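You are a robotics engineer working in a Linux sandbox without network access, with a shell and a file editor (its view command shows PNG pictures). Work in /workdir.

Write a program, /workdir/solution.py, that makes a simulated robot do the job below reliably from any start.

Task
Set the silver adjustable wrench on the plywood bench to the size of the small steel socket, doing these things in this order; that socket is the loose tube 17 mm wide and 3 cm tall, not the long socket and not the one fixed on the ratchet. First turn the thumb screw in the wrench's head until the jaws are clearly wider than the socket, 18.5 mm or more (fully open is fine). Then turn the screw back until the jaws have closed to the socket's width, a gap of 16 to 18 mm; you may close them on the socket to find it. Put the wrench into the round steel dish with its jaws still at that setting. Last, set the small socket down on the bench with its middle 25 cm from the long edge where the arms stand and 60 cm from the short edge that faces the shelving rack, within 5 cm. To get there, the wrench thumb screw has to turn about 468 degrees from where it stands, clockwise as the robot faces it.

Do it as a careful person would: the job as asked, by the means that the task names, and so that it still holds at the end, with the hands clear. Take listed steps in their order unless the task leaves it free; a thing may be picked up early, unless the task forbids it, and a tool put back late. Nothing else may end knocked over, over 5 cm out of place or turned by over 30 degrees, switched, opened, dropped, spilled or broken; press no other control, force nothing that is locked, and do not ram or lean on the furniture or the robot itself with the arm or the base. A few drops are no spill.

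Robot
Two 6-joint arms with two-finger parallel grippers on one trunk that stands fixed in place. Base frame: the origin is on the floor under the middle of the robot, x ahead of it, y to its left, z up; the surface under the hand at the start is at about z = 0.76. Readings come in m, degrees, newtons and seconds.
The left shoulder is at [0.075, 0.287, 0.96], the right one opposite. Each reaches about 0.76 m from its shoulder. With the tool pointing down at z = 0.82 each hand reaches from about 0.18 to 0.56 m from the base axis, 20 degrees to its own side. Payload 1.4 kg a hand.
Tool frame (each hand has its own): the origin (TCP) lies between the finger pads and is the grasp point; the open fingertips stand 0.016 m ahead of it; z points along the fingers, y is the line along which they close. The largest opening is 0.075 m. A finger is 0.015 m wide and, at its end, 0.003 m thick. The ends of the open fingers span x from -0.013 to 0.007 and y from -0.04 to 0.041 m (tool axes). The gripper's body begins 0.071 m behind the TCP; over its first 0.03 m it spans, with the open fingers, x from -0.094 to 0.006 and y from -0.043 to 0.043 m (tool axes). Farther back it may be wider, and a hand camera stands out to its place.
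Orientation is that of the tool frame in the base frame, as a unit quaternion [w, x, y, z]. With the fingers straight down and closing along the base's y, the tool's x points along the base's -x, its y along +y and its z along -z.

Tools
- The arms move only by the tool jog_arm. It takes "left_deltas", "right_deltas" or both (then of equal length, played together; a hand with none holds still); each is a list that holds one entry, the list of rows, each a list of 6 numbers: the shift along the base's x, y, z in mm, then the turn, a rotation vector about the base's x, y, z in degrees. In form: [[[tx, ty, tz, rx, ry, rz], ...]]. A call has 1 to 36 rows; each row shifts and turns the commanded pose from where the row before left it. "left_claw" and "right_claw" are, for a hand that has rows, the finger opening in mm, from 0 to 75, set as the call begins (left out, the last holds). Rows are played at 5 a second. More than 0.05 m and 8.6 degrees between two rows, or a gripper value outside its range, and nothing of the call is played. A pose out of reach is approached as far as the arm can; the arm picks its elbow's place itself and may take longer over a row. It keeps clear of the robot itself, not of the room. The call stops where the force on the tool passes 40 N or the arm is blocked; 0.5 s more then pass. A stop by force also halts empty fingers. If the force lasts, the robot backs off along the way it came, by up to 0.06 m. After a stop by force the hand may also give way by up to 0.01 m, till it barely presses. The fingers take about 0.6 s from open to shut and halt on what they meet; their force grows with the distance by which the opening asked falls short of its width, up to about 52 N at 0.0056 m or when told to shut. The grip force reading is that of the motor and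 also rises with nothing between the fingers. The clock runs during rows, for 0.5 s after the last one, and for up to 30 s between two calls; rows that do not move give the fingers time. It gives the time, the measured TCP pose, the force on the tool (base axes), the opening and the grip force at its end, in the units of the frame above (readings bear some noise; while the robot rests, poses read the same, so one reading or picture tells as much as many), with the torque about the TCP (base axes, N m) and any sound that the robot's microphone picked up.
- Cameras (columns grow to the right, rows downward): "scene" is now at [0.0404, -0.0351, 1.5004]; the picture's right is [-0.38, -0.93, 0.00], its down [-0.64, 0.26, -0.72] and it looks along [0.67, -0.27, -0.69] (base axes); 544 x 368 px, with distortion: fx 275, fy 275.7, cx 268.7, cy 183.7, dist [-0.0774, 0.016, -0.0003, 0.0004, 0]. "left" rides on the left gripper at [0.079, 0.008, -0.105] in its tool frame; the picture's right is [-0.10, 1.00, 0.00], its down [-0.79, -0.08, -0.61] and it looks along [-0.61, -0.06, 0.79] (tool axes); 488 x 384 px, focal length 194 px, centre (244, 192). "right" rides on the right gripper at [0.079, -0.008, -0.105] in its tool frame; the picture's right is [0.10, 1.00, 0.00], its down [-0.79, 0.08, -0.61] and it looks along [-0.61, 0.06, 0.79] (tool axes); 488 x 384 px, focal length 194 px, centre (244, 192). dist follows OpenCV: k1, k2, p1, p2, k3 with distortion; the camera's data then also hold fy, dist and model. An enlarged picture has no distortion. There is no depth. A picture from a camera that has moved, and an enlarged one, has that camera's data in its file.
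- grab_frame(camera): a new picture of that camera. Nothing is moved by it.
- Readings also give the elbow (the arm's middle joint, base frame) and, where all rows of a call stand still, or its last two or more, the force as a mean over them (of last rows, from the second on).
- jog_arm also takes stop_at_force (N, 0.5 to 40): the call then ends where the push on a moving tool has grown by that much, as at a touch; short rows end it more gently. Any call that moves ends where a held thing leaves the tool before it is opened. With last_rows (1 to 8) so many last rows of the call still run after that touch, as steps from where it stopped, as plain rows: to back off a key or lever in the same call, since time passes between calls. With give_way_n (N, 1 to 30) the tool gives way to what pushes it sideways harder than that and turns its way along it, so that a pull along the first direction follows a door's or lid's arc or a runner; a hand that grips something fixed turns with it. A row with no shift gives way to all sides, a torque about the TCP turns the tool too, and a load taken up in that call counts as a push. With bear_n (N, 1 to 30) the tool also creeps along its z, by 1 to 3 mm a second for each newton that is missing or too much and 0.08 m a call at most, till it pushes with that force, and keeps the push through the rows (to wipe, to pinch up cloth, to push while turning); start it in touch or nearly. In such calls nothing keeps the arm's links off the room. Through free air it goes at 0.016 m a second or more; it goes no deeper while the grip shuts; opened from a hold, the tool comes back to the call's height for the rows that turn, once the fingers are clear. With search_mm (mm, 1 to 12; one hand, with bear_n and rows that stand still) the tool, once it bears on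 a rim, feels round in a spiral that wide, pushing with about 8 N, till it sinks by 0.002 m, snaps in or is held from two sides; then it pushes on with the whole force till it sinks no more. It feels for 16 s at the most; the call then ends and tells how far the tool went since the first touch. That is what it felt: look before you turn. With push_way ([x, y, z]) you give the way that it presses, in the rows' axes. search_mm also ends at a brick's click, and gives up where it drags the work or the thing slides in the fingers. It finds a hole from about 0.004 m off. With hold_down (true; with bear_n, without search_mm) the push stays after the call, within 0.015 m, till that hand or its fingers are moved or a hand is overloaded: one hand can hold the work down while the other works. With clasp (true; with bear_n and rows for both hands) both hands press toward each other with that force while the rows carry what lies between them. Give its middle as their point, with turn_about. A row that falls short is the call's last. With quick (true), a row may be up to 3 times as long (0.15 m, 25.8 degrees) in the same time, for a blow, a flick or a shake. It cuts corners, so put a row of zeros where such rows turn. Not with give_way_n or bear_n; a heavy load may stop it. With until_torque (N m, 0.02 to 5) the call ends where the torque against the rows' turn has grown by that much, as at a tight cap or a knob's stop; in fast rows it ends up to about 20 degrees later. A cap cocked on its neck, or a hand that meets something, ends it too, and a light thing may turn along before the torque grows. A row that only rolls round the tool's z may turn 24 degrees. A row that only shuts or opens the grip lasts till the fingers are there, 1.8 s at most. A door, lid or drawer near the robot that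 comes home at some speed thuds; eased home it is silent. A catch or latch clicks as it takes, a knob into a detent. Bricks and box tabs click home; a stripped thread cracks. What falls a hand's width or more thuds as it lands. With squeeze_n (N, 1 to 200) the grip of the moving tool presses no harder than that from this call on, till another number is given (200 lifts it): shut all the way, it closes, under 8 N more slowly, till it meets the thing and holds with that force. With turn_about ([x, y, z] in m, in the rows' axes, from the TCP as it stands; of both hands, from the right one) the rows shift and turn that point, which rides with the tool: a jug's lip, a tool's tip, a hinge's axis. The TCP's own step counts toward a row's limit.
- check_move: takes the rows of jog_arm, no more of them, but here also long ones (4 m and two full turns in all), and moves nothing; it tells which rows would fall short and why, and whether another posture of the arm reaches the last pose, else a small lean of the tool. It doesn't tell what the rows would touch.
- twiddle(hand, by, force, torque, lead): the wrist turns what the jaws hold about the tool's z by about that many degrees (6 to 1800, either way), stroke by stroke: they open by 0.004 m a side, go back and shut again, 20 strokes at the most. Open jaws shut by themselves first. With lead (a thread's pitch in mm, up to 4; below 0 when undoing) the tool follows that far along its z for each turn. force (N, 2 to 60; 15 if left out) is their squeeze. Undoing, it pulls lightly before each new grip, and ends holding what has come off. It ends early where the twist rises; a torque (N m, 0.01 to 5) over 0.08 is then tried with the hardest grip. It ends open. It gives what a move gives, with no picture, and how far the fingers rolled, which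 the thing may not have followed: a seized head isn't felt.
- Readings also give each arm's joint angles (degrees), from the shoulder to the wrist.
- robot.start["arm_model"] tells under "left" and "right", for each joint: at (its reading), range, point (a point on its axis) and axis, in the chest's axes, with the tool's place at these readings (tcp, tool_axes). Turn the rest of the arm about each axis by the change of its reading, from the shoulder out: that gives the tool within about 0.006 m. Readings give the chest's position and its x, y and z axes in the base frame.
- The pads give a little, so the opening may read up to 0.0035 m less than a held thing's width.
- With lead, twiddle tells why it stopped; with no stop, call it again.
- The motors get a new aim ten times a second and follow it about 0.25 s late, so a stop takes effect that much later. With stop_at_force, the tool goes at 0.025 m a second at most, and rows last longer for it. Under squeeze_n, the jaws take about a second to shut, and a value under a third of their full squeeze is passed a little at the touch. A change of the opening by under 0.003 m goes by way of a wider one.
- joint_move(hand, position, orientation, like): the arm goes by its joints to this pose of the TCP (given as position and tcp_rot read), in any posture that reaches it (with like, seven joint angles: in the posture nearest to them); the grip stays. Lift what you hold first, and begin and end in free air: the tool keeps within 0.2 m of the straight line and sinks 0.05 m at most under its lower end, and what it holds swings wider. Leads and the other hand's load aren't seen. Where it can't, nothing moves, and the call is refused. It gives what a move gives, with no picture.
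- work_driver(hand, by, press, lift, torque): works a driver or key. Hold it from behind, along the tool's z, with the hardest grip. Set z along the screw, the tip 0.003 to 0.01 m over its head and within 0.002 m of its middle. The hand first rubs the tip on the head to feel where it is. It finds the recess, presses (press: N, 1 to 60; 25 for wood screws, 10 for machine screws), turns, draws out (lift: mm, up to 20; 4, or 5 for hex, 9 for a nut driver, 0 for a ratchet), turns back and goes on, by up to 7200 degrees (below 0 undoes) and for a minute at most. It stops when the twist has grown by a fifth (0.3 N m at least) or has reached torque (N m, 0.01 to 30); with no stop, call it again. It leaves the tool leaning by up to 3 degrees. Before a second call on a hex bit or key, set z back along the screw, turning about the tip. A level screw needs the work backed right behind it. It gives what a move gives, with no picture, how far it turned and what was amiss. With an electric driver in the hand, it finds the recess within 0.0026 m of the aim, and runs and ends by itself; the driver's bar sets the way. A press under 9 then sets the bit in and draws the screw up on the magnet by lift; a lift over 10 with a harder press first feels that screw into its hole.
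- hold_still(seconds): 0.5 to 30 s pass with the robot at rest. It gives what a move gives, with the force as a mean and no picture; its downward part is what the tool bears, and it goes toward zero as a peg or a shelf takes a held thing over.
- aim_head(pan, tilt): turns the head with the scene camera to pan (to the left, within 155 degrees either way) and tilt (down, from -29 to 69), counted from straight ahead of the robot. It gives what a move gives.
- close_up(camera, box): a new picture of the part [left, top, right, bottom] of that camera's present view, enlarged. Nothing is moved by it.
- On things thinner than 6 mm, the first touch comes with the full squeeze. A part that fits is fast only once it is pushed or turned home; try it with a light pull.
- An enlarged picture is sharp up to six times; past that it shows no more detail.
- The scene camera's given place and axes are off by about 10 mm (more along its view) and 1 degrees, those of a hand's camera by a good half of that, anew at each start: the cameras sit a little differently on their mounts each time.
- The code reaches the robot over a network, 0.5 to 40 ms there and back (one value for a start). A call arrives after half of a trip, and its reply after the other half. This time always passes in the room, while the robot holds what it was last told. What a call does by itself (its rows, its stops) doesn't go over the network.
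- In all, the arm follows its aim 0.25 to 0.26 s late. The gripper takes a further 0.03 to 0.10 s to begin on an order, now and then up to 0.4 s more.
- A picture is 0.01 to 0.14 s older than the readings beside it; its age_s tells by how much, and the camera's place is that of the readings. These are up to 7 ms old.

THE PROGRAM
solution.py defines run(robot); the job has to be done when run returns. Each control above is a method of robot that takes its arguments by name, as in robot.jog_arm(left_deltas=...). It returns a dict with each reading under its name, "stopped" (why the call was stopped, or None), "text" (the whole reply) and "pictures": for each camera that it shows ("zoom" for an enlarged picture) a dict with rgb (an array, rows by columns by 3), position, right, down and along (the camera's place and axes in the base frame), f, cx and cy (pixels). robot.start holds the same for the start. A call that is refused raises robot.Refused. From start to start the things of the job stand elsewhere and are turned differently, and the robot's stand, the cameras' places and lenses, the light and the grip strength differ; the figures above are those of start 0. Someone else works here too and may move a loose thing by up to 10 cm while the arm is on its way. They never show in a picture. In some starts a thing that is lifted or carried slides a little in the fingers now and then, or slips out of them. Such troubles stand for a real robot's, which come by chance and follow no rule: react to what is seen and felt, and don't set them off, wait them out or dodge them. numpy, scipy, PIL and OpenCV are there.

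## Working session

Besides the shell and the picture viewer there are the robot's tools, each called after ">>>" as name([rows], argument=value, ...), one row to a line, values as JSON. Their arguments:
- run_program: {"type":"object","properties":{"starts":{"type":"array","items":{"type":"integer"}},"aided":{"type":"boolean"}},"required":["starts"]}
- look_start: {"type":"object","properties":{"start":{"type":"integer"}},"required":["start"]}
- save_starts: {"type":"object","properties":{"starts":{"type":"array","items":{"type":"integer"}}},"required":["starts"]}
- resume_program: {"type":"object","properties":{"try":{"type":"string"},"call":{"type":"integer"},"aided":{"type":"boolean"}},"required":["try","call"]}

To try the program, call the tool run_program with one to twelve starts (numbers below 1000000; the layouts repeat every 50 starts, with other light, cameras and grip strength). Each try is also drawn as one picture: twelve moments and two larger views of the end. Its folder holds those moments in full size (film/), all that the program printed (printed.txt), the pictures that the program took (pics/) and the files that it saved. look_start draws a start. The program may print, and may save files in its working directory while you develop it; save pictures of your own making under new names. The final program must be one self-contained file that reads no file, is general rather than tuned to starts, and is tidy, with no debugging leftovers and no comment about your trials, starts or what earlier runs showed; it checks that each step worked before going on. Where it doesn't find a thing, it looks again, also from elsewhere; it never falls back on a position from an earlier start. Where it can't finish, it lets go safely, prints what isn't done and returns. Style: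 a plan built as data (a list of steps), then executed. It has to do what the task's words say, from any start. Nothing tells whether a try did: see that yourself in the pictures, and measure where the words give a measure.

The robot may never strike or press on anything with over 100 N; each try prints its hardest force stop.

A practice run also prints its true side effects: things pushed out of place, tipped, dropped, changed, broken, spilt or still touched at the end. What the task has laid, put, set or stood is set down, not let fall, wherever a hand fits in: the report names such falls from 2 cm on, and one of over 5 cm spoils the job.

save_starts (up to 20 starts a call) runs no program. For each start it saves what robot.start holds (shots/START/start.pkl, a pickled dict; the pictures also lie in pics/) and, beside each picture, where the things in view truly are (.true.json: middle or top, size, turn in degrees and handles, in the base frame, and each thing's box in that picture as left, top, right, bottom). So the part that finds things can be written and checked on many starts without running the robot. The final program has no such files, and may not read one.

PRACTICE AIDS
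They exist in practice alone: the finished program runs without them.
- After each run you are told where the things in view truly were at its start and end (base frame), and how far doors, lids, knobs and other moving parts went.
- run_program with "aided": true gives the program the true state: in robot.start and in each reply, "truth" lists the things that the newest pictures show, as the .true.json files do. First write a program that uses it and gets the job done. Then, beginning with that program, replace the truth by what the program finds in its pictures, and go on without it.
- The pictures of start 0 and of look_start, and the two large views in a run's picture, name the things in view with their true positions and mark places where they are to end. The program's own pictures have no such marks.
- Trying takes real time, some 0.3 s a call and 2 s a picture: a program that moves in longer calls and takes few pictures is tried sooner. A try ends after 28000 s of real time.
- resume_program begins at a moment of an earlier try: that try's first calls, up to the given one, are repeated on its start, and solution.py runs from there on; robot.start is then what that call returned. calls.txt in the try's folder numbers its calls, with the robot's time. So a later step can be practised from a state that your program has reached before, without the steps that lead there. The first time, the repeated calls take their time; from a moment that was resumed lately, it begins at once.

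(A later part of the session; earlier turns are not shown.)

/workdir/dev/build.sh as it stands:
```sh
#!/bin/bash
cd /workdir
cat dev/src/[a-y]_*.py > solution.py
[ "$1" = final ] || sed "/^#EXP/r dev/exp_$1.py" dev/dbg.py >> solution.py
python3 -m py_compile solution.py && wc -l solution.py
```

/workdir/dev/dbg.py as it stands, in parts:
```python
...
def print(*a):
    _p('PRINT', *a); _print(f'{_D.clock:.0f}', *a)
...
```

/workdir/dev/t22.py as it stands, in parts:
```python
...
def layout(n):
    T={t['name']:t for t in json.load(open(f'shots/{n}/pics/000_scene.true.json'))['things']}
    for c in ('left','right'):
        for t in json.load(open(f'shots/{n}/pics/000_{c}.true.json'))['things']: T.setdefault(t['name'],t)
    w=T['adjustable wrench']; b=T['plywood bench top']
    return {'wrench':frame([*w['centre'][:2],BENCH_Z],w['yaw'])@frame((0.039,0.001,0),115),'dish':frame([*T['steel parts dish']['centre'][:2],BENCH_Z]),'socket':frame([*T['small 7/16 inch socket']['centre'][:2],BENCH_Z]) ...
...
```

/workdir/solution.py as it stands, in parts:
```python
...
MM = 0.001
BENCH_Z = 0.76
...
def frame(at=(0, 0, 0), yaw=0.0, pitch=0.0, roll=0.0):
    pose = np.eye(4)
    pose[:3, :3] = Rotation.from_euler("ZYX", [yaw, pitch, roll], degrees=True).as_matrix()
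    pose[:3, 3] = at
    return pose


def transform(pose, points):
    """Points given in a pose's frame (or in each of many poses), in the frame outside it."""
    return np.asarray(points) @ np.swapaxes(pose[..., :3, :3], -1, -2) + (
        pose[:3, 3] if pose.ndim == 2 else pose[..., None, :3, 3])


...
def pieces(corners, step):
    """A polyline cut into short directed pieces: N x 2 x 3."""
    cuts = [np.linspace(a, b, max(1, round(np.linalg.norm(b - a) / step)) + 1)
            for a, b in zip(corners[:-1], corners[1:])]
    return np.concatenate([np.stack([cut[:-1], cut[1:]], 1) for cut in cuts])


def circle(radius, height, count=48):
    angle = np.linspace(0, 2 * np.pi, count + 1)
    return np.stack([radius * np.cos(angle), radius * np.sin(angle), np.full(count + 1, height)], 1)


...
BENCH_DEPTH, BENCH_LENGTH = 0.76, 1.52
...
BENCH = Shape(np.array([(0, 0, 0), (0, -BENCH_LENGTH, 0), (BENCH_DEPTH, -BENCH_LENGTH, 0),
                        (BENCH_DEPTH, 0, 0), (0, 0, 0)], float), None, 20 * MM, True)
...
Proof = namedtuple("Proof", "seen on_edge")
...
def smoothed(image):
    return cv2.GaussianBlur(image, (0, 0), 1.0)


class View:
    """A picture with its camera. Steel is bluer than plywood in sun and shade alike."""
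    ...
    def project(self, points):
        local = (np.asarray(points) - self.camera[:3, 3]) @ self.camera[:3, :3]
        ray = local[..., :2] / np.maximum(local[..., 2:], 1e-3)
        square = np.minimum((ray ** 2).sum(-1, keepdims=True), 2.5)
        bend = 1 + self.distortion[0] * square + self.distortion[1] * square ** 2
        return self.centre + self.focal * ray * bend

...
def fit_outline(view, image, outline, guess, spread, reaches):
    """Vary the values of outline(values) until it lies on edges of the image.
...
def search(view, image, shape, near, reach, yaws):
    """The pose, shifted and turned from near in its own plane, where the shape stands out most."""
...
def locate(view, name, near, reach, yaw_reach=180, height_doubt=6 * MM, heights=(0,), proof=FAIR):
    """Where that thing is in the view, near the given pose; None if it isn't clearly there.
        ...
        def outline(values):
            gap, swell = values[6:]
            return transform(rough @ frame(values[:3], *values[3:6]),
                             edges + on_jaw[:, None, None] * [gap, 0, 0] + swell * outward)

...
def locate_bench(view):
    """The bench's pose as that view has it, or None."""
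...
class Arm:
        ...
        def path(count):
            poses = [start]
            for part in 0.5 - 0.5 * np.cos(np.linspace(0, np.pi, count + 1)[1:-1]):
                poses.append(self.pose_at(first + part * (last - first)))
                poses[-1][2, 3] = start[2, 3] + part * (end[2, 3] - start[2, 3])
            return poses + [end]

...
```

```bash
cd /workdir; cat > dev/t24.py <<'E'
import sys,json,glob,re,numpy as np,cv2
sys.path.insert(0,'/workdir')
import solution as S
from solution import *
np.set_printoptions(precision=1,suppress=True,linewidth=200)
def load(run):
    f=sorted(glob.glob(f'{run}/pics/*_scene.json'))[1]
    p=json.load(open(f)); p['rgb']=cv2.imread(f[:-4]+'png')[...,::-1]; return p
def fit(p):
    keep={}; fo=S.fit_outline
    def w(view,image,outline,*a):
        f=fo(view,image,outline,*a); keep['f']=f; keep['P']=outline(f.values).mean(1); return f
    S.fit_outline=w; v=View(p); b=S.locate_bench(v); S.fit_outline=fo
    return v,b,keep
if __name__=='__main__':
    ims=[]
    for run in sys.argv[1:]:
        p=load(run); v,b,k=fit(p); print(run,k['f'].values[:3]*1000,k['f'].values[3:],k['f'].on_edge.mean())
        im=cv2.resize(np.ascontiguousarray(p['rgb'][...,::-1]),None,fx=2.5,fy=2.5,interpolation=cv2.INTER_CUBIC)
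        for u,g,s in zip(v.project(k['P']),k['f'].on_edge,k['f'].seen):
            if abs(u).max()<3000: cv2.circle(im,tuple(int(q) for q in np.round(((u+.5)*2.5-.5)*8)),10,(0,200,0) if g else (0,0,255) if s else (255,0,0),-1,cv2.LINE_AA,3)
        ims.append(im)
    cv2.imwrite('dev/m.png',np.vstack(ims))
E
python dev/t24.py runs/026_start436; grep -H "placed judged" runs/02[3-6]*/log.txt | sed 's/.log.txt.*placed//' 
```

```text
runs/026_start436 [13.5 -8.1 -9.8] [ 0.  -1.4  0.7] 0.6074561403508771
runs/024_start155 judged [ -1.6 -21.3] true [ -6. -19.]
runs/024_start205 judged [ -0.4 -21.3] true [ -5. -19.]
runs/024_start255 judged [  0.6 -17.6] true [ -5. -16.]
runs/024_start305 judged [  9.8 -16.2] true [  4. -13.]
runs/024_start309 judged [6.  0.9] true [2. 4.]
runs/024_start320 judged [ 7.4 -3.2] true [ 3. -1.]
runs/024_start346 judged [ -3.7 -21. ] true [ -9. -19.]
runs/024_start355 judged [  1.1 -19.6] true [ -4. -17.]
runs/025_start411 judged [ 7.1 -4.6] true [ 3. -2.]
runs/025_start416 judged [-2.7 -2.2] true [-7. -0.]
runs/025_start418 judged [-2.1 -7.8] true [-6. -6.]
runs/025_start423 judged [2.9 3. ] true [-3.  5.]
runs/025_start424 judged [ 0.3 -9.1] true [-10. -10.]
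runs/025_start425 judged [ 9.7 -0.1] true [4. 1.]
runs/025_start427 judged [-2.1  8.9] true [-8. 10.]
runs/025_start428 judged [ 8.2 -9.5] true [ 2. -9.]
runs/025_start429 judged [-0.7  1.4] true [-8.  1.]
runs/025_start430 judged [ 4.3 -5.4] true [-1. -4.]
runs/025_start432 judged [  2.  -14.4] true [ -3. -12.]
runs/025_start434 judged [-9.7 -9.6] true [-15.  -7.]
runs/026_start408 judged [ 0.2 -8.1] true [-5. -4.]
runs/026_start426 judged [-5.4 -5.7] true [-11.  -3.]
runs/026_start436 judged [-10.6 -21.4] true [-27.  -1.]
runs/026_start437 judged [ 1.8 -5.6] true [-2. -5.]
runs/026_start438 judged [ -8.1 -13.5] true [-15. -14.]
runs/026_start439 judged [-7.5  1.8] true [-15.   3.]
runs/026_start440 judged [11.3 -5.7] true [ 5. -5.]
runs/026_start442 judged [ 4.4 -1.8] true [0. 0.]
runs/026_start444 judged [  0.8 -11.5] true [ -7. -10.]
runs/026_start445 judged [ 2.8 -3.8] true [-3. -1.]
runs/026_start447 judged [ 1.4 -7.8] true [-3. -6.]
runs/026_start448 judged [11.6 -5.7] true [ 3. -4.]
```

View /workdir/dev/m.png

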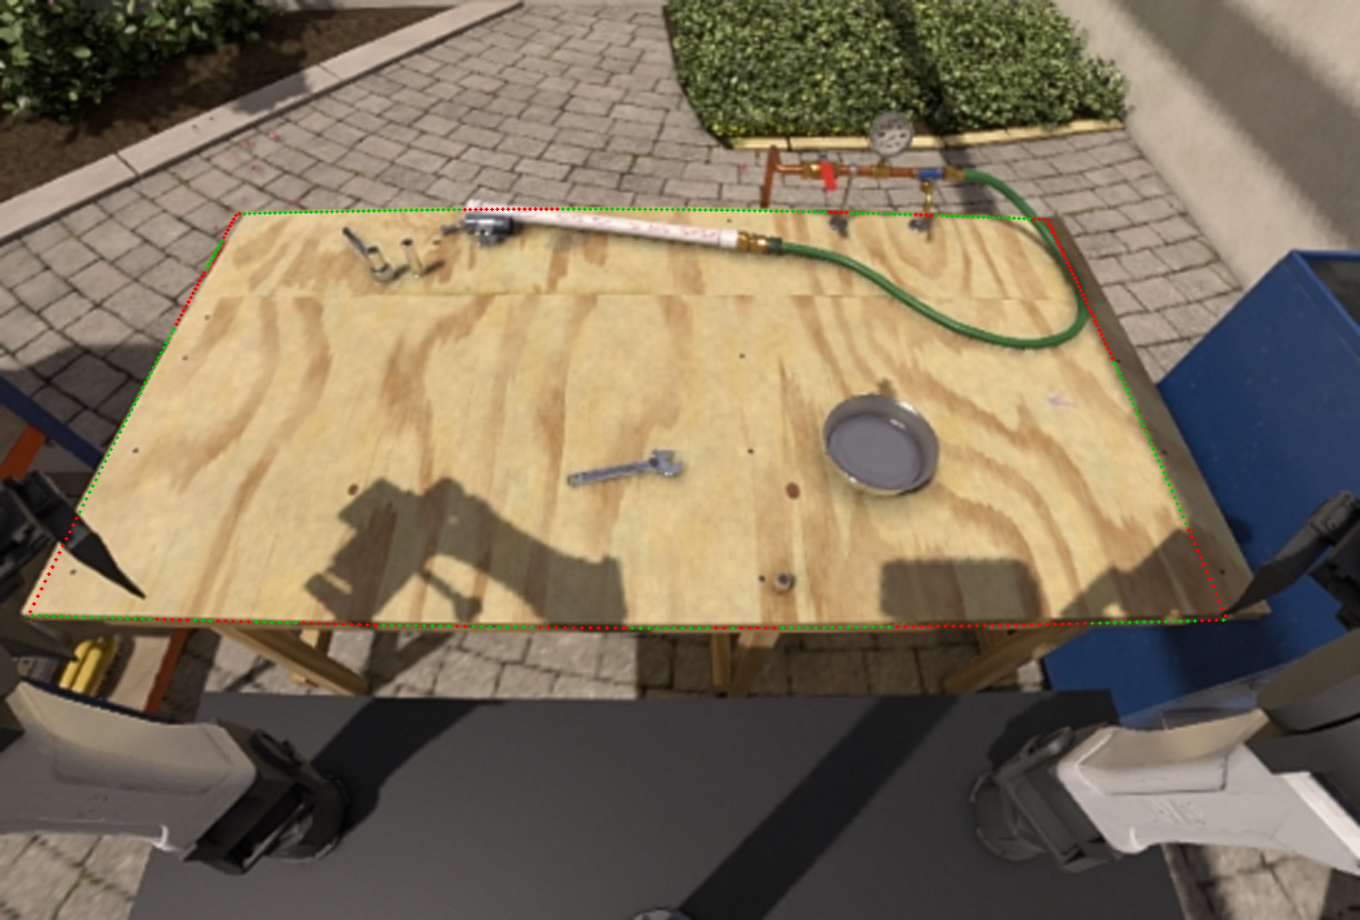

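```bash
cd /workdir; cat > dev/t25.py <<'E'
import sys,json,glob,re,numpy as np,cv2,pickle
sys.path.insert(0,'/workdir'); sys.path.insert(0,'/workdir/dev')
import solution as S
from solution import *
from t24 import load
from t22 import layout
from multiprocessing import Pool
np.set_printoptions(precision=1,suppress=True,linewidth=200)
def bench_fit(view,rough_img,img):
    middle = frame((BENCH_DEPTH / 2, -BENCH_LENGTH / 2, 0))
    shape = BENCH._replace(outline=BENCH.outline - middle[:3, 3])
    rough = search(view, rough_img, shape, frame((0.6, 0, BENCH_Z)), 0.4, np.arange(-60, 61, 2))
    edges = pieces(shape.outline, 0.01)
    fit = fit_outline(view, img, lambda v: transform(rough @ frame(v[:3], *v[3:]), edges),
                      np.zeros(6), [0.03, 0.03, 0.015, 2, 1, 1], [12, 12, 8, 8, 5, 5, 3, 3])
    return rough @ frame(fit.values[:3], *fit.values[3:]) @ np.linalg.inv(middle), fit.on_edge.mean()
def variants(p,v):
    rgb=p['rgb'].astype(np.float32)+12; warm,blue=rgb[...,:2].mean(2),rgb[...,2]
    chroma=np.clip(-v.steel,0,0.4)
    mid=np.clip(smoothed((warm-blue)/np.sqrt(warm))/12,0,1)
    return {'old':(v.wood,v.wood),'chroma':(v.wood,chroma),'chroma2':(chroma,chroma),'mid':(mid,mid),'raw':(-v.steel,-v.steel)}
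def one(run):
    n=int(run.split('start')[1])%50; n={18:68}.get(n,n)
    try: p=load(run)
    except Exception: return None
    if abs(p['along'][1])>0.05: return None
    t,tb=layout(n); v=View(p); res={}
    for k,(a,b) in variants(p,v).items():
        B,q=bench_fit(v,a,b); corr=tb@np.linalg.inv(B)
        # camera as the bench fit has it, in the true frame
        w=View(p,corr); e=[]
        for name in ('wrench','dish'):
            s=locate(w,name,t[name],0.05,10,height_doubt=1*MM,proof=Proof(0.3,0.3))
            e+=list((np.linalg.inv(tb)@s.pose)[:2,3]*1000-(np.linalg.inv(tb)@t[name])[:2,3]*1000) if s else [np.nan]*2
        res[k]=np.r_[e,q]
    return run,res
if __name__=='__main__':
    runs=sorted({r.split('start')[1]:r for r in sorted(glob.glob('runs/0*_start*'))}.values())
    with Pool(2) as P: out=[o for o in P.map(one,runs) if o]
    pickle.dump(out,open('dev/t25.pkl','wb')); print(len(out))
    for k in out[0][1]:
        E=np.array([o[1][k] for o in out]); med=np.nanmedian(E,0); d=np.hypot(*(E[:,:2]-med[:2]).T); d2=np.hypot(*(E[:,2:4]-med[2:4]).T)
        print(k,'median',med[:4],'q',np.percentile(E[:,4],[0,5,50]).round(2).tolist(),'dev',np.nanpercentile(d,[50,90,98,100]),np.nanpercentile(d2,[50,90,98,100]),'nan',np.isnan(E).any(1).sum(),[out[i][0][5:] for i in np.where(~(d2<8))[0]])
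E
export OMP_NUM_THREADS=1 OPENBLAS_NUM_THREADS=1; time python dev/t25.py
```

```text
87
old median [ 4.4 -3.1  3.6 -3.6] q [0.34, 0.61, 0.79] dev [ 1.8  7.6 19.4 28.4] [ 1.8  8.4 20.8 38.4] nan 0 ['005_start4', '016_start150', '017_start209', '017_start221', '018_start215', '019_start212', '019_start219', '022_start55', '026_start436']
chroma median [15.1 -0.9 14.2 -1.8] q [0.28, 0.43, 0.64] dev [ 4.4 21.2 32.7 44.5] [ 3.9 20.6 31.6 40.1] nan 0 ['005_start4', '016_start151', '016_start199', '017_start193', '018_start202', '018_start241', '018_start259', '021_start62', '022_start51', '023_start63', '024_start320', '025_start427', '025_start429', '025_start432', '025_start434', '026_start408', '026_start426', '026_start437', '027_start504']
chroma2 median [33.1 -1.8 31.1 -1.5] q [0.24, 0.28, 0.52] dev [25.1 54.1 69.9 94.4] [22.1 49.7 59.4 67.9] nan 6 ['005_start4', '013_start171', '015_start8', '016_start150', '016_start151', '016_start159', '016_start161', '016_start166', '016_start199', '017_start122', '017_start153', '017_start193', '017_start209', '017_start221', '017_start246', '018_start202', '018_start215', '018_start231', '018_start233', '018_start241', '018_start259', '019_start206', '019_start207', '019_start210', '019_start212', '019_start213', '019_start214', '019_start217', '019_start219', '021_start62', '021_start73', '022_start51', '022_start55', '022_start57', '022_start84', '022_start96', '023_start52', '023_start53', '023_start56', '023_start60', '023_start64', '024_start155', '024_start205', '024_start305', '024_start309', '024_start320', '024_start346', '024_start355', '025_start411', '025_start416', '025_start418', '025_start423', '025_start424', '025_start425', '025_start427', '025_start428', '025_start430', '025_start432', '026_start436', '026_start437',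 '026_start438', '026_start439', '026_start442', '026_start444', '026_start445', '026_start447', '026_start448', '027_start500', '027_start501', '027_start502', '027_start503', '027_start505', '027_start507', '027_start515', '027_start521', '027_start522', '027_start531', '027_start535']
mid median [11.2 -0.5 10.5 -1.4] q [0.41, 0.5, 0.75] dev [ 3.8  8.6 42.  72.3] [ 3.6  9.  43.9 71.7] nan 0 ['005_start4', '015_start8', '017_start221', '017_start246', '018_start202', '018_start259', '021_start62', '023_start60', '026_start426', '026_start437', '027_start500']
raw median [34.8 -1.5 30.7  0.2] q [0.27, 0.31, 0.48] dev [26.9 51.6 64.4 86. ] [22.2 47.5 55.6 67.6] nan 6 ['005_start4', '013_start171', '015_start8', '016_start150', '016_start151', '016_start159', '016_start161', '016_start166', '016_start180', '016_start199', '017_start122', '017_start153', '017_start193', '017_start209', '017_start221', '017_start246', '018_start202', '018_start215', '018_start231', '018_start233', '018_start241', '018_start259', '019_start206', '019_start207', '019_start210', '019_start212', '019_start213', '019_start214', '019_start217', '019_start219', '021_start62', '021_start73', '022_start51', '022_start55', '022_start57', '022_start84', '022_start96', '023_start52', '023_start53', '023_start56', '023_start60', '023_start64', '024_start155', '024_start205', '024_start255', '024_start305', '024_start309', '024_start320', '024_start346', '024_start355', '025_start411', '025_start416', '025_start418', '025_start423', '025_start424', '025_start425', '025_start427', '025_start428', '025_start430', '025_start432', '026_start408', '026_start426', '026_start436', '026_start437', '026_start438', '026_start439', '026_start442', '026_start444', '026_start445', '026_start447', '026_start448', '027_start500',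 '027_start501', '027_start502', '027_start503', '027_start504', '027_start505', '027_start507', '027_start515', '027_start521', '027_start522', '027_start531']
real	0m44.395s
user	1m18.527s
sys	0m0.758s
```

```bash
cd /workdir; python - <<'E'
import pickle,numpy as np
np.set_printoptions(precision=1,suppress=True,linewidth=200)
for r,e in pickle.load(open('dev/t25.pkl','rb')):
    if np.hypot(*(e['old'][2:4]-[3.6,-3.6]))>8: print(r,e['old'][:4],e['old'][4].round(2),e['chroma'][:4])
E
python dev/t24.py runs/005_start4 runs/016_start150 runs/017_start209 runs/017_start221 runs/018_start215 runs/019_start212 runs/019_start219 runs/022_start55; python - <<'E'
import cv2,numpy as np
im=cv2.imread('/workdir/dev/m.png'); h=im.shape[0]//8
t=[cv2.resize(im[i*h+60:(i+1)*h-120],None,fx=0.62,fy=0.62,interpolation=cv2.INTER_AREA) for i in range(8)]
cv2.imwrite('/workdir/dev/m.png',np.vstack([np.hstack(t[i:i+2]) for i in range(0,8,2)]))
E
```

```text
runs/005_start4 [27.1  1.4 23.3 -7. ] 0.34 [39.2  8.3 41.   1.6]
runs/016_start150 [18.1  0.1 17.  -0.3] 0.67 [18.1 -1.3 16.7 -1.6]
runs/017_start209 [16.3  0.8 14.9  0.1] 0.69 [16.7 -0.7 14.9 -1.2]
runs/017_start221 [18.4  2.4 19.   1.8] 0.69 [18.2 -0.4 19.3 -0.6]
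runs/018_start215 [13.8 -0.7 12.5 -1.1] 0.76 [16.9  1.4 14.8  0.8]
runs/019_start212 [12.5 -3.3 13.9 -2.8] 0.8 [15.9 -5.7 16.9 -4.2]
runs/019_start219 [  6.1 -21.    6.8 -26. ] 0.73 [ 7.4 -2.7  7.9 -1.9]
runs/022_start55 [15.4  1.7 16.1  0.3] 0.7 [15.1 -1.7 16.2 -2.5]
runs/026_start436 [ 15.  -29.5  17.4 -39.4] 0.61 [11.4 -5.  11.1 -4.2]
runs/005_start4 [ 21.2  19.  -36.5] [-0.8 -1.  -2.3] 0.3442982456140351
runs/016_start150 [-41.  -15.5  29.6] [-0.3 -1.7 -0.2] 0.6732456140350878
runs/017_start209 [ -7.6 -12.7  10.3] [ 0.4 -1.5  0.5] 0.6929824561403509
runs/017_start221 [-10.3 -12.8   8.1] [ 0.9 -1.8  0.4] 0.6929824561403509
runs/018_start215 [ 14.1   0.8 -10.9] [0.1 0.2 0.5] 0.7587719298245614
runs/019_start212 [-21.   -3.9  12.1] [ 1.1 -0.8  0.5] 0.7982456140350878
runs/019_start219 [ -5.7 -12.5  -4.2] [ 0.1 -1.7  0.4] 0.7346491228070176
runs/022_start55 [-38.7 -10.2  20.2] [ 1.4 -1.7  0.1] 0.6973684210526315
```

View /workdir/dev/m.png

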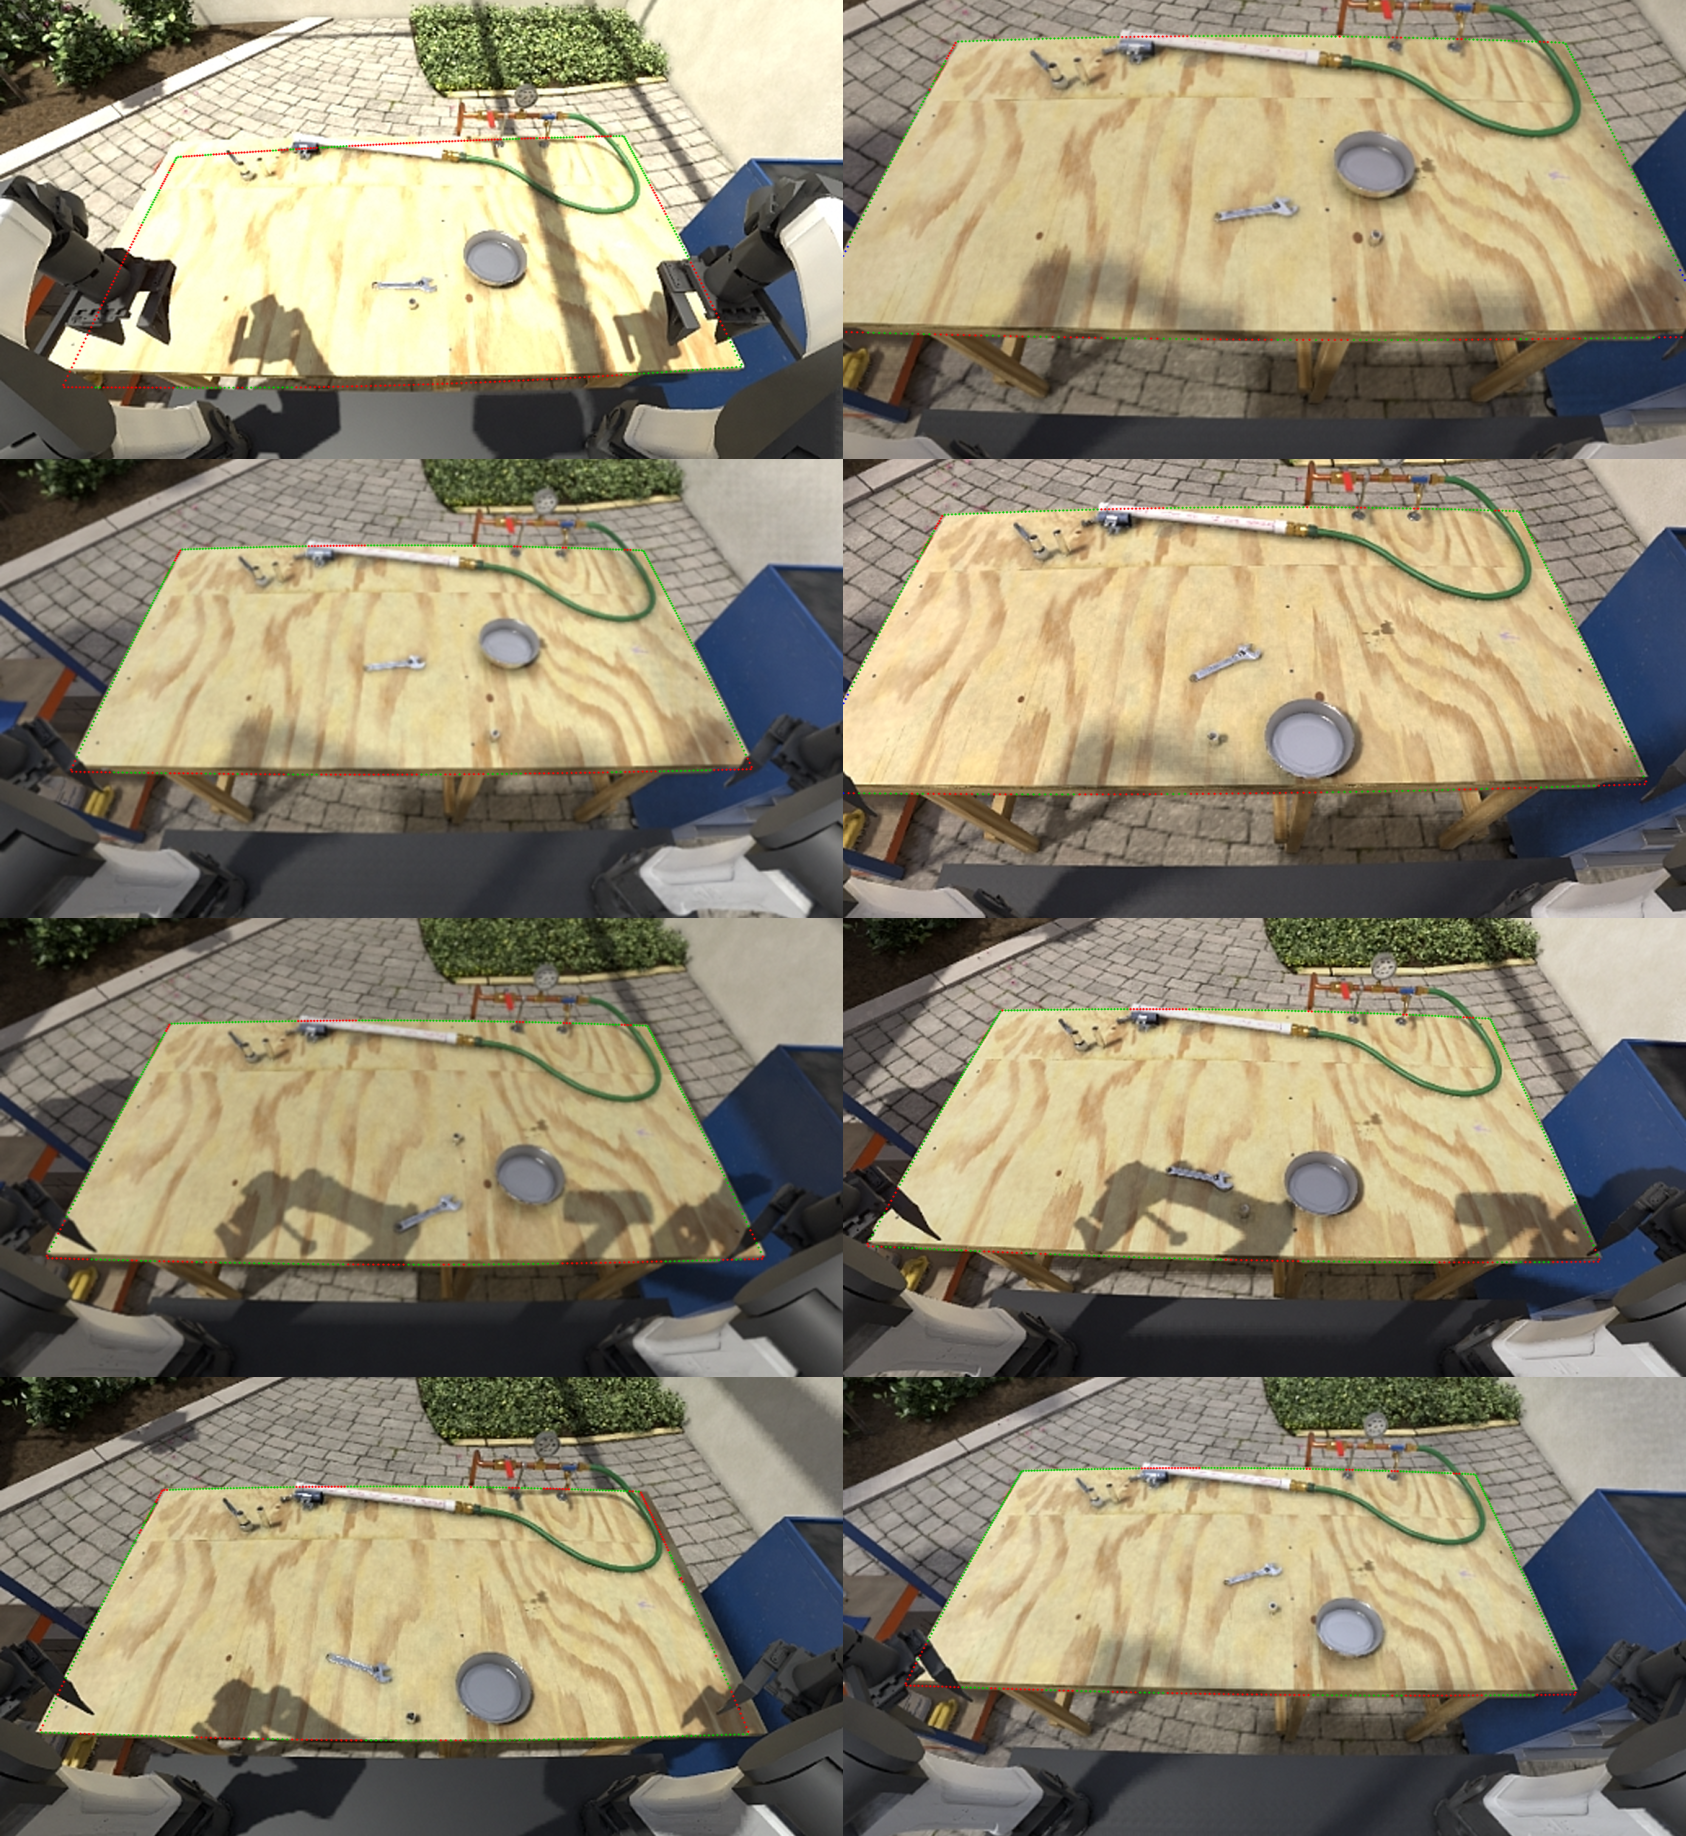

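```bash
cd /workdir; python - <<'E'
import glob,cv2,numpy as np
o=[]
for f in {r.split('start')[1].split('/')[0]:r for r in sorted(glob.glob('runs/0*_start*/pics/000_scene.png'))}.values(): o.append(f)
o+=glob.glob('shots/*/pics/000_scene.png')
R=[]
for f in o:
    row=[]
    for c in ('scene','left','right'):
        im=cv2.imread(f.replace('scene',c)); row.append(((im[...,1:].min(2)>250).mean()*100).round(0)); 
    im=cv2.imread(f); R.append((row,np.percentile(im[...,1],85),f))
print(len(R))
for k in range(3):
    print(k,[(r[0][k].item(),r[2].split('/')[1]) for r in sorted(R,key=lambda r:-r[0][k])[:10]])
print([(r[1].item(),r[2].split('/')[1]) for r in sorted(R,key=lambda r:r[1])[:10]])
E
bash dev/build.sh
```

```text
160
0 [(22.0, '005_start4'), (22.0, '4'), (13.0, '027_start500'), (12.0, '10'), (8.0, '011_start3'), (8.0, '022_start51'), (8.0, '026_start437'), (8.0, '3'), (8.0, '5'), (7.0, '011_start1')]
1 [(22.0, '31'), (21.0, '22'), (18.0, '027_start505'), (17.0, '023_start53'), (16.0, '024_start320'), (15.0, '005_start4'), (15.0, '4'), (13.0, '027_start500'), (11.0, '025_start432'), (10.0, '011_start131')]
2 [(24.0, '027_start531'), (20.0, '10'), (16.0, '011_start110'), (15.0, '019_start212'), (14.0, '016_start180'), (14.0, '180'), (13.0, '023_start53'), (11.0, '011_start1'), (11.0, '1'), (8.0, '005_start4')]
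[(148.0, '36'), (158.0, '016_start166'), (158.0, '166'), (170.0, '025_start425'), (171.0, '023_start60'), (172.0, '024_start346'), (173.0, '018_start215'), (175.0, '027_start521'), (177.0, '010_start29'), (177.0, '024_start255')]
1315 solution.py
```

>>> run_program(starts=[4,504], aided=true)

```text
start 4: the program ran to its end; ended at 611 s after 781 calls; force stops 0; side effects: none; picture: runs/028_start4/film.png
truly, at the start (base frame, m): adjustable wrench middle [0.426, 0.029, 0.765], turned -92.0 degrees; steel parts dish middle [0.48, -0.184, 0.781], turned 29.0 degrees; small 7/16 inch socket middle [0.37, 0.01, 0.774], turned -84.0 degrees; plywood bench top top [0.45, 0.06, 0.76], turned -90.0 degrees; wrench sliding jaw middle [0.435, -0.028, 0.766], slid to 0.0157 (shut 0.0, open 0.022)
truly, at the end (base frame, m): wrench thumb screw middle [0.465, -0.185, 0.785], turned to 1790.4 degrees (shut 0.0, open 2276.0); adjustable wrench middle [0.503, -0.184, 0.794], turned 180.0 degrees; steel parts dish middle [0.48, -0.184, 0.781], turned 29.0 degrees; small 7/16 inch socket middle [0.432, 0.211, 0.774], turned -86.0 degrees; plywood bench top top [0.45, 0.06, 0.76], turned -90.0 degrees; wrench sliding jaw middle [0.448, -0.197, 0.781], slid to 0.0169 (shut 0.0, open 0.022)
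truly, parts that move: wrench sliding jaw slides from 0 (shut) to 22 (open) mm: 15.7 at the start, 15.6 to 20.4 on the way, 16.9 at the end; wrench thumb screw turns from 0 (shut) to 2276 (open) degrees: 1657.1 at the start, 1656.9 to 2154.7 on the way, 1790.4 at the end; spare repair clamp sprung half turns from 0 (shut) to 60 (open) degrees: 16.4 at the start, 16.4 to 16.4 on the way, 16.4 at the end; hose connector release collar slides from 0 (shut) to 4 (open) mm: -0 at the start, -0 to -0 on the way, -0 at the end; red supply valve lever turns from 0 (shut) to 90 (open) degrees: 0 at the start, 0 to 0 on the way, 0 at the end; ratchet square drive turns from 0 (shut) to 360 (open) degrees: -0 at the start, -0 to -0 on the way, -0 at the end; pipe repair clamp sprung half turns from 0 (shut) to 60 (open) degrees: 16.4 at the start, 16.4 to 16.4 on the way, 16.4 at the end
352 Setback while trying to set the socket down at its place: the socket was not found
383 Setback while trying to set the socket down at its place: the socket was not found
476 Setback while trying to set the socket down at its place: the socket was not found
504 Setback while trying to set the socket down at its place: the socket was not found
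533 Setback while trying to set the socket down at its place: the bench's edges were not found
553 Setback while trying to set the socket down at its place: the socket was not found
581 Setback while trying to set the socket down at its place: the socket was not found
609 Setback while trying to set the socket down at its place: the socket was not found
609 Not done: set the socket down at its place; take the hands away

start 504: the program ran to its end; ended at 293 s after 259 calls; force stops 0; side effects: none; picture: runs/028_start504/film.png
truly, at the start (base frame, m): adjustable wrench middle [0.426, 0.029, 0.765], turned -92.0 degrees; steel parts dish middle [0.48, -0.184, 0.781], turned 29.0 degrees; small 7/16 inch socket middle [0.37, 0.01, 0.774], turned -84.0 degrees; plywood bench top top [0.45, 0.06, 0.76], turned -90.0 degrees; wrench sliding jaw middle [0.435, -0.028, 0.766], slid to 0.0157 (shut 0.0, open 0.022)
truly, at the end (base frame, m): adjustable wrench middle [0.502, -0.187, 0.794], turned 180.0 degrees; steel parts dish middle [0.48, -0.184, 0.781], turned 29.0 degrees; small 7/16 inch socket middle [0.467, 0.219, 0.774], turned -88.0 degrees; plywood bench top top [0.45, 0.06, 0.76], turned -90.0 degrees; wrench sliding jaw middle [0.447, -0.2, 0.781], slid to 0.0173 (shut 0.0, open 0.022)
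truly, parts that move: wrench sliding jaw slides from 0 (shut) to 22 (open) mm: 15.7 at the start, 15.6 to 20.2 on the way, 17.3 at the end; wrench thumb screw turns from 0 (shut) to 2276 (open) degrees: 1657.1 at the start, 1656.5 to 2137.7 on the way, 1836.7 at the end; hose connector release collar slides from 0 (shut) to 4 (open) mm: -0 at the start, -0 to -0 on the way, -0 at the end; red supply valve lever turns from 0 (shut) to 90 (open) degrees: 0 at the start, 0 to 0 on the way, 0 at the end; ratchet square drive turns from 0 (shut) to 360 (open) degrees: -0 at the start, -0 to -0 on the way, -0 at the end; pipe repair clamp sprung half turns from 0 (shut) to 60 (open) degrees: 16.4 at the start, 16.4 to 16.4 on the way, 16.4 at the end
293 Done.
```

```bash
cd /workdir; grep -vE "stroke|down miss|inspect|touch|fingers to" runs/028_start4/log.txt | awk '/NOT FOUND/{n++; if(n<4 || $6>0.5 && $7>0.6) print; next} {n=0; print}' | cut -c1-170 | head -90; ls runs/028_start4/pics | grep scene.png
```

```text
   2.5 #3 fingers left True [-0.4 -6.3 -6.2]
   5.1 #6 fingers right True [ 2.7 -7.5  9.6]
  17.6 #15 scan dish 1.00 0.92 [ 504.5 -165.3  761.2] err [24.5 18.7  1.2] 
  17.6 #15 scan wrench 1.00 0.96 [451.3  13.9 760.2] err [25.7 23.9  0.2] yaw 1.5 gap 16.54 true 15.65
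  17.6 #15 scan socket 1.00 0.96 [395.7  33.4 760. ] err [25.7 23.4 -0. ] 
  17.6 #15 scan fallen socket NOT FOUND 1.00 0.47
  17.6 #16 detail 0.0012
  17.6 #16 leg wrench left [448.5  49.6 776.8] p10 y-89 -> [331.1 -28.7 776.8] p10 y-74 lean 0 along 32
  26.6 #18 look wrench 0.89 0.93 [425.6 -15.9 754.8] err [-0.1 -5.9 -5.2] yaw -0.1 gap 16.42 true 15.65
  29.7 #21 look wrench 1.00 0.97 [425.4 -17.9 758.4] err [-0.3 -7.8 -1.6] yaw -0.2 gap 16.07 true 15.65
  38.7 #30 leg wrench left [422.7  19.8 776.8] p10 y-89 -> [306.4  -6.1 776.8] p10 y-69 lean 0 along 32
  45.1 #34 look_round socket 1.00 1.00 [376.7  -4.3 753.3] err [  6.7 -14.3  -6.7] 
  62.3 #46 scan dish 1.00 0.82 [ 479.  -195.   761.1] err [ -1.  -11.    1.1] 
  62.3 #47 scan wrench 1.00 0.94 [316.1 -35.1 760.2] err [-3.1 -7.8  0.2] yaw -0.1 gap 16.37 true 15.65
  62.3 #47 scan socket 1.00 1.00 [369.6   3.6 760. ] err [-0.4 -6.4 -0. ] 
  62.3 #47 scan fallen socket NOT FOUND 1.00 0.44
  68.4 #49 look wrench 1.00 1.00 [313.3 -28.3 764.9] err [-6.  -1.   4.9] yaw -1.0 gap 15.61 true 15.65
  70.1 #51 look wrench 1.00 0.99 [313.8 -28.  763.8] err [-5.5 -0.7  3.8] yaw -1.1 gap 15.79 true 15.65
  76.0 #59 feel right [-0.5  0.   0.6]
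 226.4 #201 scan dish 1.00 0.83 [ 476.1 -188.2  761.1] err [-3.9 -4.2  1.1] 
 226.4 #202 scan wrench 1.00 0.95 [315.3 -35.1 760.2] err [-6.  -0.8  0.2] yaw 0.3 gap 17.76 true 16.91
 226.4 #202 scan socket 1.00 1.00 [366.7  10.4 760. ] err [-3.3  0.4 -0. ] 
 226.4 #202 scan fallen socket NOT FOUND 1.00 0.47
 226.4 #202 leg wrench right [301.7  -7.2 776. ] p0 y111 -> [ 486.1 -188.2  805.8] p16 y0 lean 0 along 32
 236.4 #205 look wrench 1.00 0.94 [317.3 -34.  762.1] err [-4.   0.3  2.1] yaw 0.1 gap 16.27 true 16.91
 238.3 #207 look wrench 1.00 0.97 [318.6 -34.5 761.6] err [-2.7 -0.2  1.6] yaw -0.0 gap 16.16 true 16.91
 248.0 #217 leg wrench right [303.7  -6.1 776. ] p0 y111 -> [ 488.1 -187.1  805.8] p16 y0 lean 0 along 32
 257.4 #221 look_round dish 0.90 0.98 [ 479.9 -184.8  757.3] err [-0.1 -0.8 -2.7] 
 274.6 #236 scan dish 1.00 0.88 [ 478.  -187.1  761.2] err [-2.  -3.1  1.2] 
 274.6 #237 detail 0.0609
 274.6 #238 scan socket 1.00 1.00 [368.8  11.5 760. ] err [-1.2  1.5 -0. ] 
 274.6 #238 scan fallen socket NOT FOUND 1.00 0.40
 274.6 #239 scan dish 1.00 0.88 [ 478.  -187.1  761.3] err [-2.  -3.1  1.3] 
 274.6 #240 detail 0.0602
 274.6 #241 scan socket 1.00 1.00 [368.8  11.5 760. ] err [-1.2  1.5 -0. ] 
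 274.6 #241 scan fallen socket NOT FOUND 1.00 0.42
 274.6 #241 leg socket left [364.8  11.5 776. ] p0 y-0 -> [453.1 225.4 776. ] p0 y-0 
 281.0 #243 look socket 1.00 0.83 [371.3   6.  754.7] err [ 1.3 -4.  -5.3] 
 283.1 #246 look socket 1.00 0.79 [374.6   4.5 750. ] err [  4.6  -5.5 -10. ] 
 286.5 #251 straddle socket 1.00 0.67 [366.8   6.  759.2] err [-3.2 -4.  -0.8] 
 286.5 #251    straddle off [-9.2  2.5 -2.2]
 295.9 #264 straddle socket 1.00 0.60 [365.5   5.  759.5] err [-4.5 -5.  -0.5] 
 295.9 #264    straddle off [-5.   4.4 -1.8]
 305.2 #277 straddle socket NOT FOUND 1.00 0.58
 309.5 #280 leg socket left [367.3   6.  776. ] p0 y-0 -> [455.6 219.8 776. ] p0 y-0 
 330.9 #297 scan dish 1.00 0.88 [ 480.6 -192.6  761.2] err [ 0.6 -8.6  1.2] 
 330.9 #298 detail 0.0577
 330.9 #299 scan socket NOT FOUND 0.79 0.37
 330.9 #300 scan socket NOT FOUND 0.56 0.41
 330.9 #301 scan socket NOT FOUND 1.00 0.21
 330.9 #302 scan socket NOT FOUND 1.00 0.33
 330.9 #303 scan socket NOT FOUND 0.96 0.13
 330.9 #304 scan socket NOT FOUND 0.79 0.26
 330.9 #305 scan socket NOT FOUND 1.00 0.38
 330.9 #306 scan socket NOT FOUND 1.00 0.42
 330.9 #307 scan socket NOT FOUND 1.00 0.21
 330.9 #307 scan socket NOT FOUND 0.81 0.31
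 330.9 #308 scan socket NOT FOUND 1.00 0.40
 330.9 #309 scan socket NOT FOUND 1.00 0.60
 330.9 #310 scan socket NOT FOUND 1.00 0.58
 330.9 #311 scan socket NOT FOUND 0.81 0.26
 330.9 #312 scan socket NOT FOUND 1.00 0.58
 330.9 #312 scan fallen socket NOT FOUND 1.00 0.70
 330.9 #312 scan fallen socket NOT FOUND 1.00 0.70
 330.9 #312 scan fallen socket NOT FOUND 0.82 0.39
 330.9 #312 scan fallen socket NOT FOUND 0.99 0.70
 330.9 #312 scan fallen socket NOT FOUND 0.60 0.58
 330.9 #312 scan fallen socket NOT FOUND 1.00 0.70
 330.9 #312 scan fallen socket NOT FOUND 1.00 0.70
 330.9 #312 scan fallen socket NOT FOUND 1.00 0.56
 330.9 #312 scan fallen socket NOT FOUND 1.00 0.36
 330.9 #312 scan fallen socket NOT FOUND 1.00 0.60
 330.9 #312 scan fallen socket NOT FOUND 1.00 0.42
 330.9 #312 scan fallen socket NOT FOUND 0.66 0.43
 330.9 #312 scan fallen socket NOT FOUND 1.00 0.42
 330.9 #312 scan fallen socket NOT FOUND 1.00 0.53
 330.9 #312 scan fallen socket NOT FOUND 1.00 0.09
 341.8 #315 scan dish 1.00 0.85 [ 504.3 -165.1  761.2] err [24.3 18.9  1.2] 
 341.8 #316 detail 0.0576
 341.8 #317 scan socket NOT FOUND 0.79 0.34
 341.8 #318 scan socket NOT FOUND 0.69 0.00
 341.8 #319 scan socket NOT FOUND 1.00 0.21
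 341.8 #320 scan socket NOT FOUND 1.00 0.29
 341.8 #321 scan socket NOT FOUND 0.96 0.11
 341.8 #322 scan socket NOT FOUND 0.75 0.25
 341.8 #323 scan socket NOT FOUND 1.00 0.38
 341.8 #324 scan socket NOT FOUND 1.00 0.35
 341.8 #325 scan socket NOT FOUND 1.00 0.21
 341.8 #325 scan socket NOT FOUND 0.81 0.31
 341.8 #326 scan socket NOT FOUND 1.00 0.42
000_scene.png
015_scene.png
017_scene.png
352_scene.png
370_scene.png
405_scene.png
423_scene.png
457_scene.png
475_scene.png
544_scene.png
562_scene.png
596_scene.png
614_scene.png
648_scene.png
666_scene.png
684_scene.png
702_scene.png
736_scene.png
754_scene.png
788_scene.png
806_scene.png
```

View /workdir/runs/028_start4/film.png

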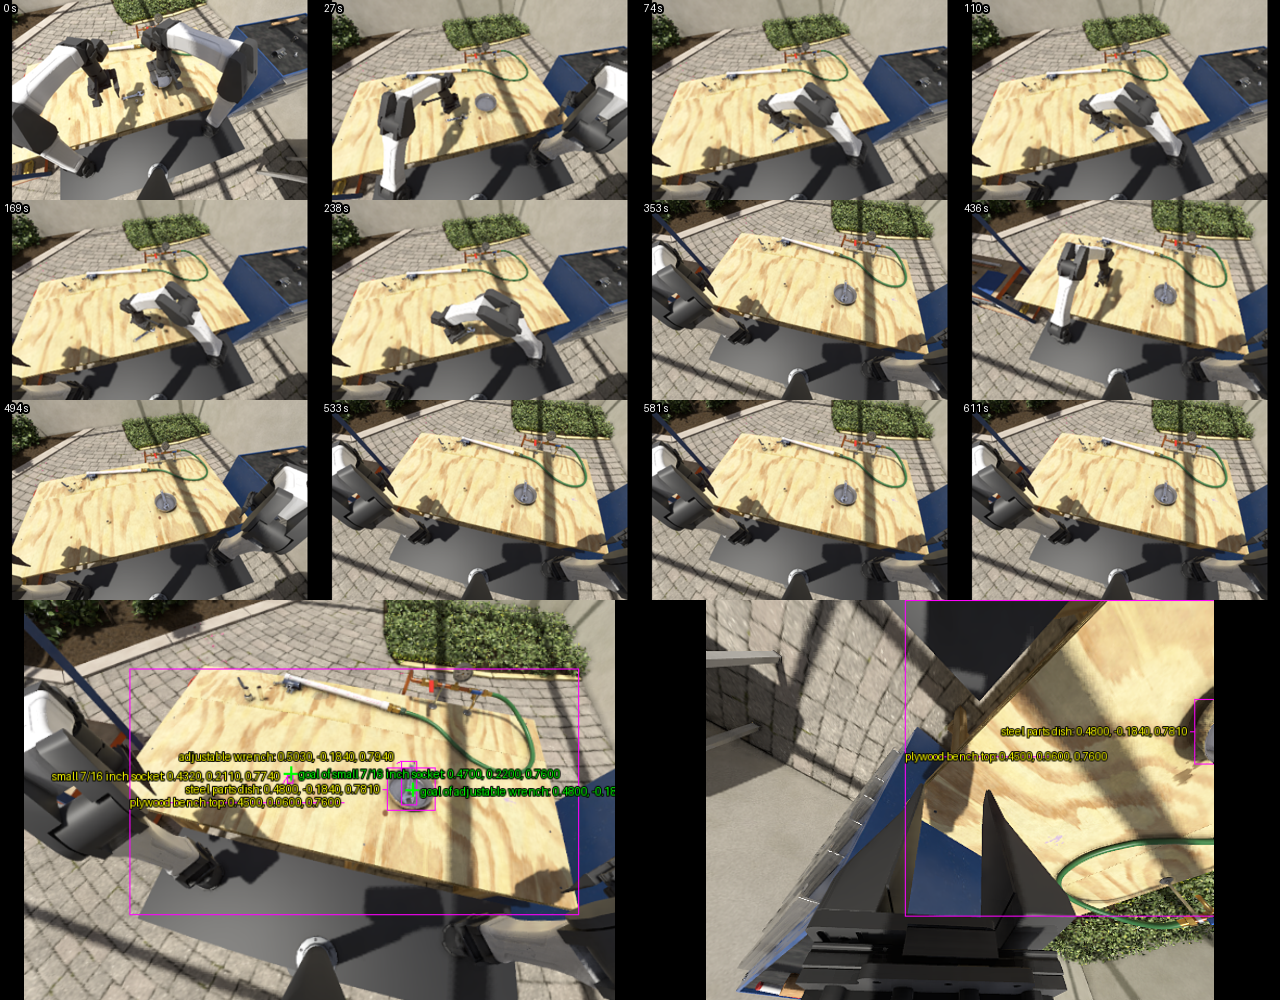

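```bash
cd /workdir; python - <<'E'
import cv2,numpy as np,pickle,json,sys
sys.path.insert(0,'dev'); 
from t24 import *
P='runs/028_start4/pics/'
ims=[]
for n in ('015','017','370'):
    p=json.load(open(P+n+'_scene.json')); p['rgb']=cv2.imread(P+n+'_scene.png')[...,::-1]
    v,b,k=fit(p); print(k['f'].values,k['f'].on_edge.mean())
    im=np.ascontiguousarray(p['rgb'][...,::-1]).copy()
    for u,g,s in zip(v.project(k['P']),k['f'].on_edge,k['f'].seen):
        if abs(u).max()<3000: cv2.circle(im,tuple(int(q) for q in np.round(u*8)),4,(0,200,0) if g else (0,0,255) if s else (255,0,0),-1,cv2.LINE_AA,3)
    ims.append(np.vstack([im,cv2.cvtColor((np.clip(v.wood*2,0,1)*255).astype(np.uint8),8)]))
shots,raw=pickle.load(open('runs/028_start4/shots.pkl','rb'))
S_=[s for s in shots if 'scan socket' in s[0] and 'NO' in s[0]]
row=np.hstack([cv2.resize(cv2.imdecode(S_[i][1],1),(544,368)) for i in (0,11,12)])
cv2.imwrite('dev/m.png',np.vstack([np.hstack(ims),row]))
E
```

```text
0 [ 0.   0.  -0.  -0.7 -0.9 -2.1] 0.3815789473684211
0 [ 0.   0.  -0.  -0.2  0.1 -2.1] 0.4517543859649123
0 [ 0.   0.  -0.  -0.9 -1.1 -2.3] 0.40789473684210525
```

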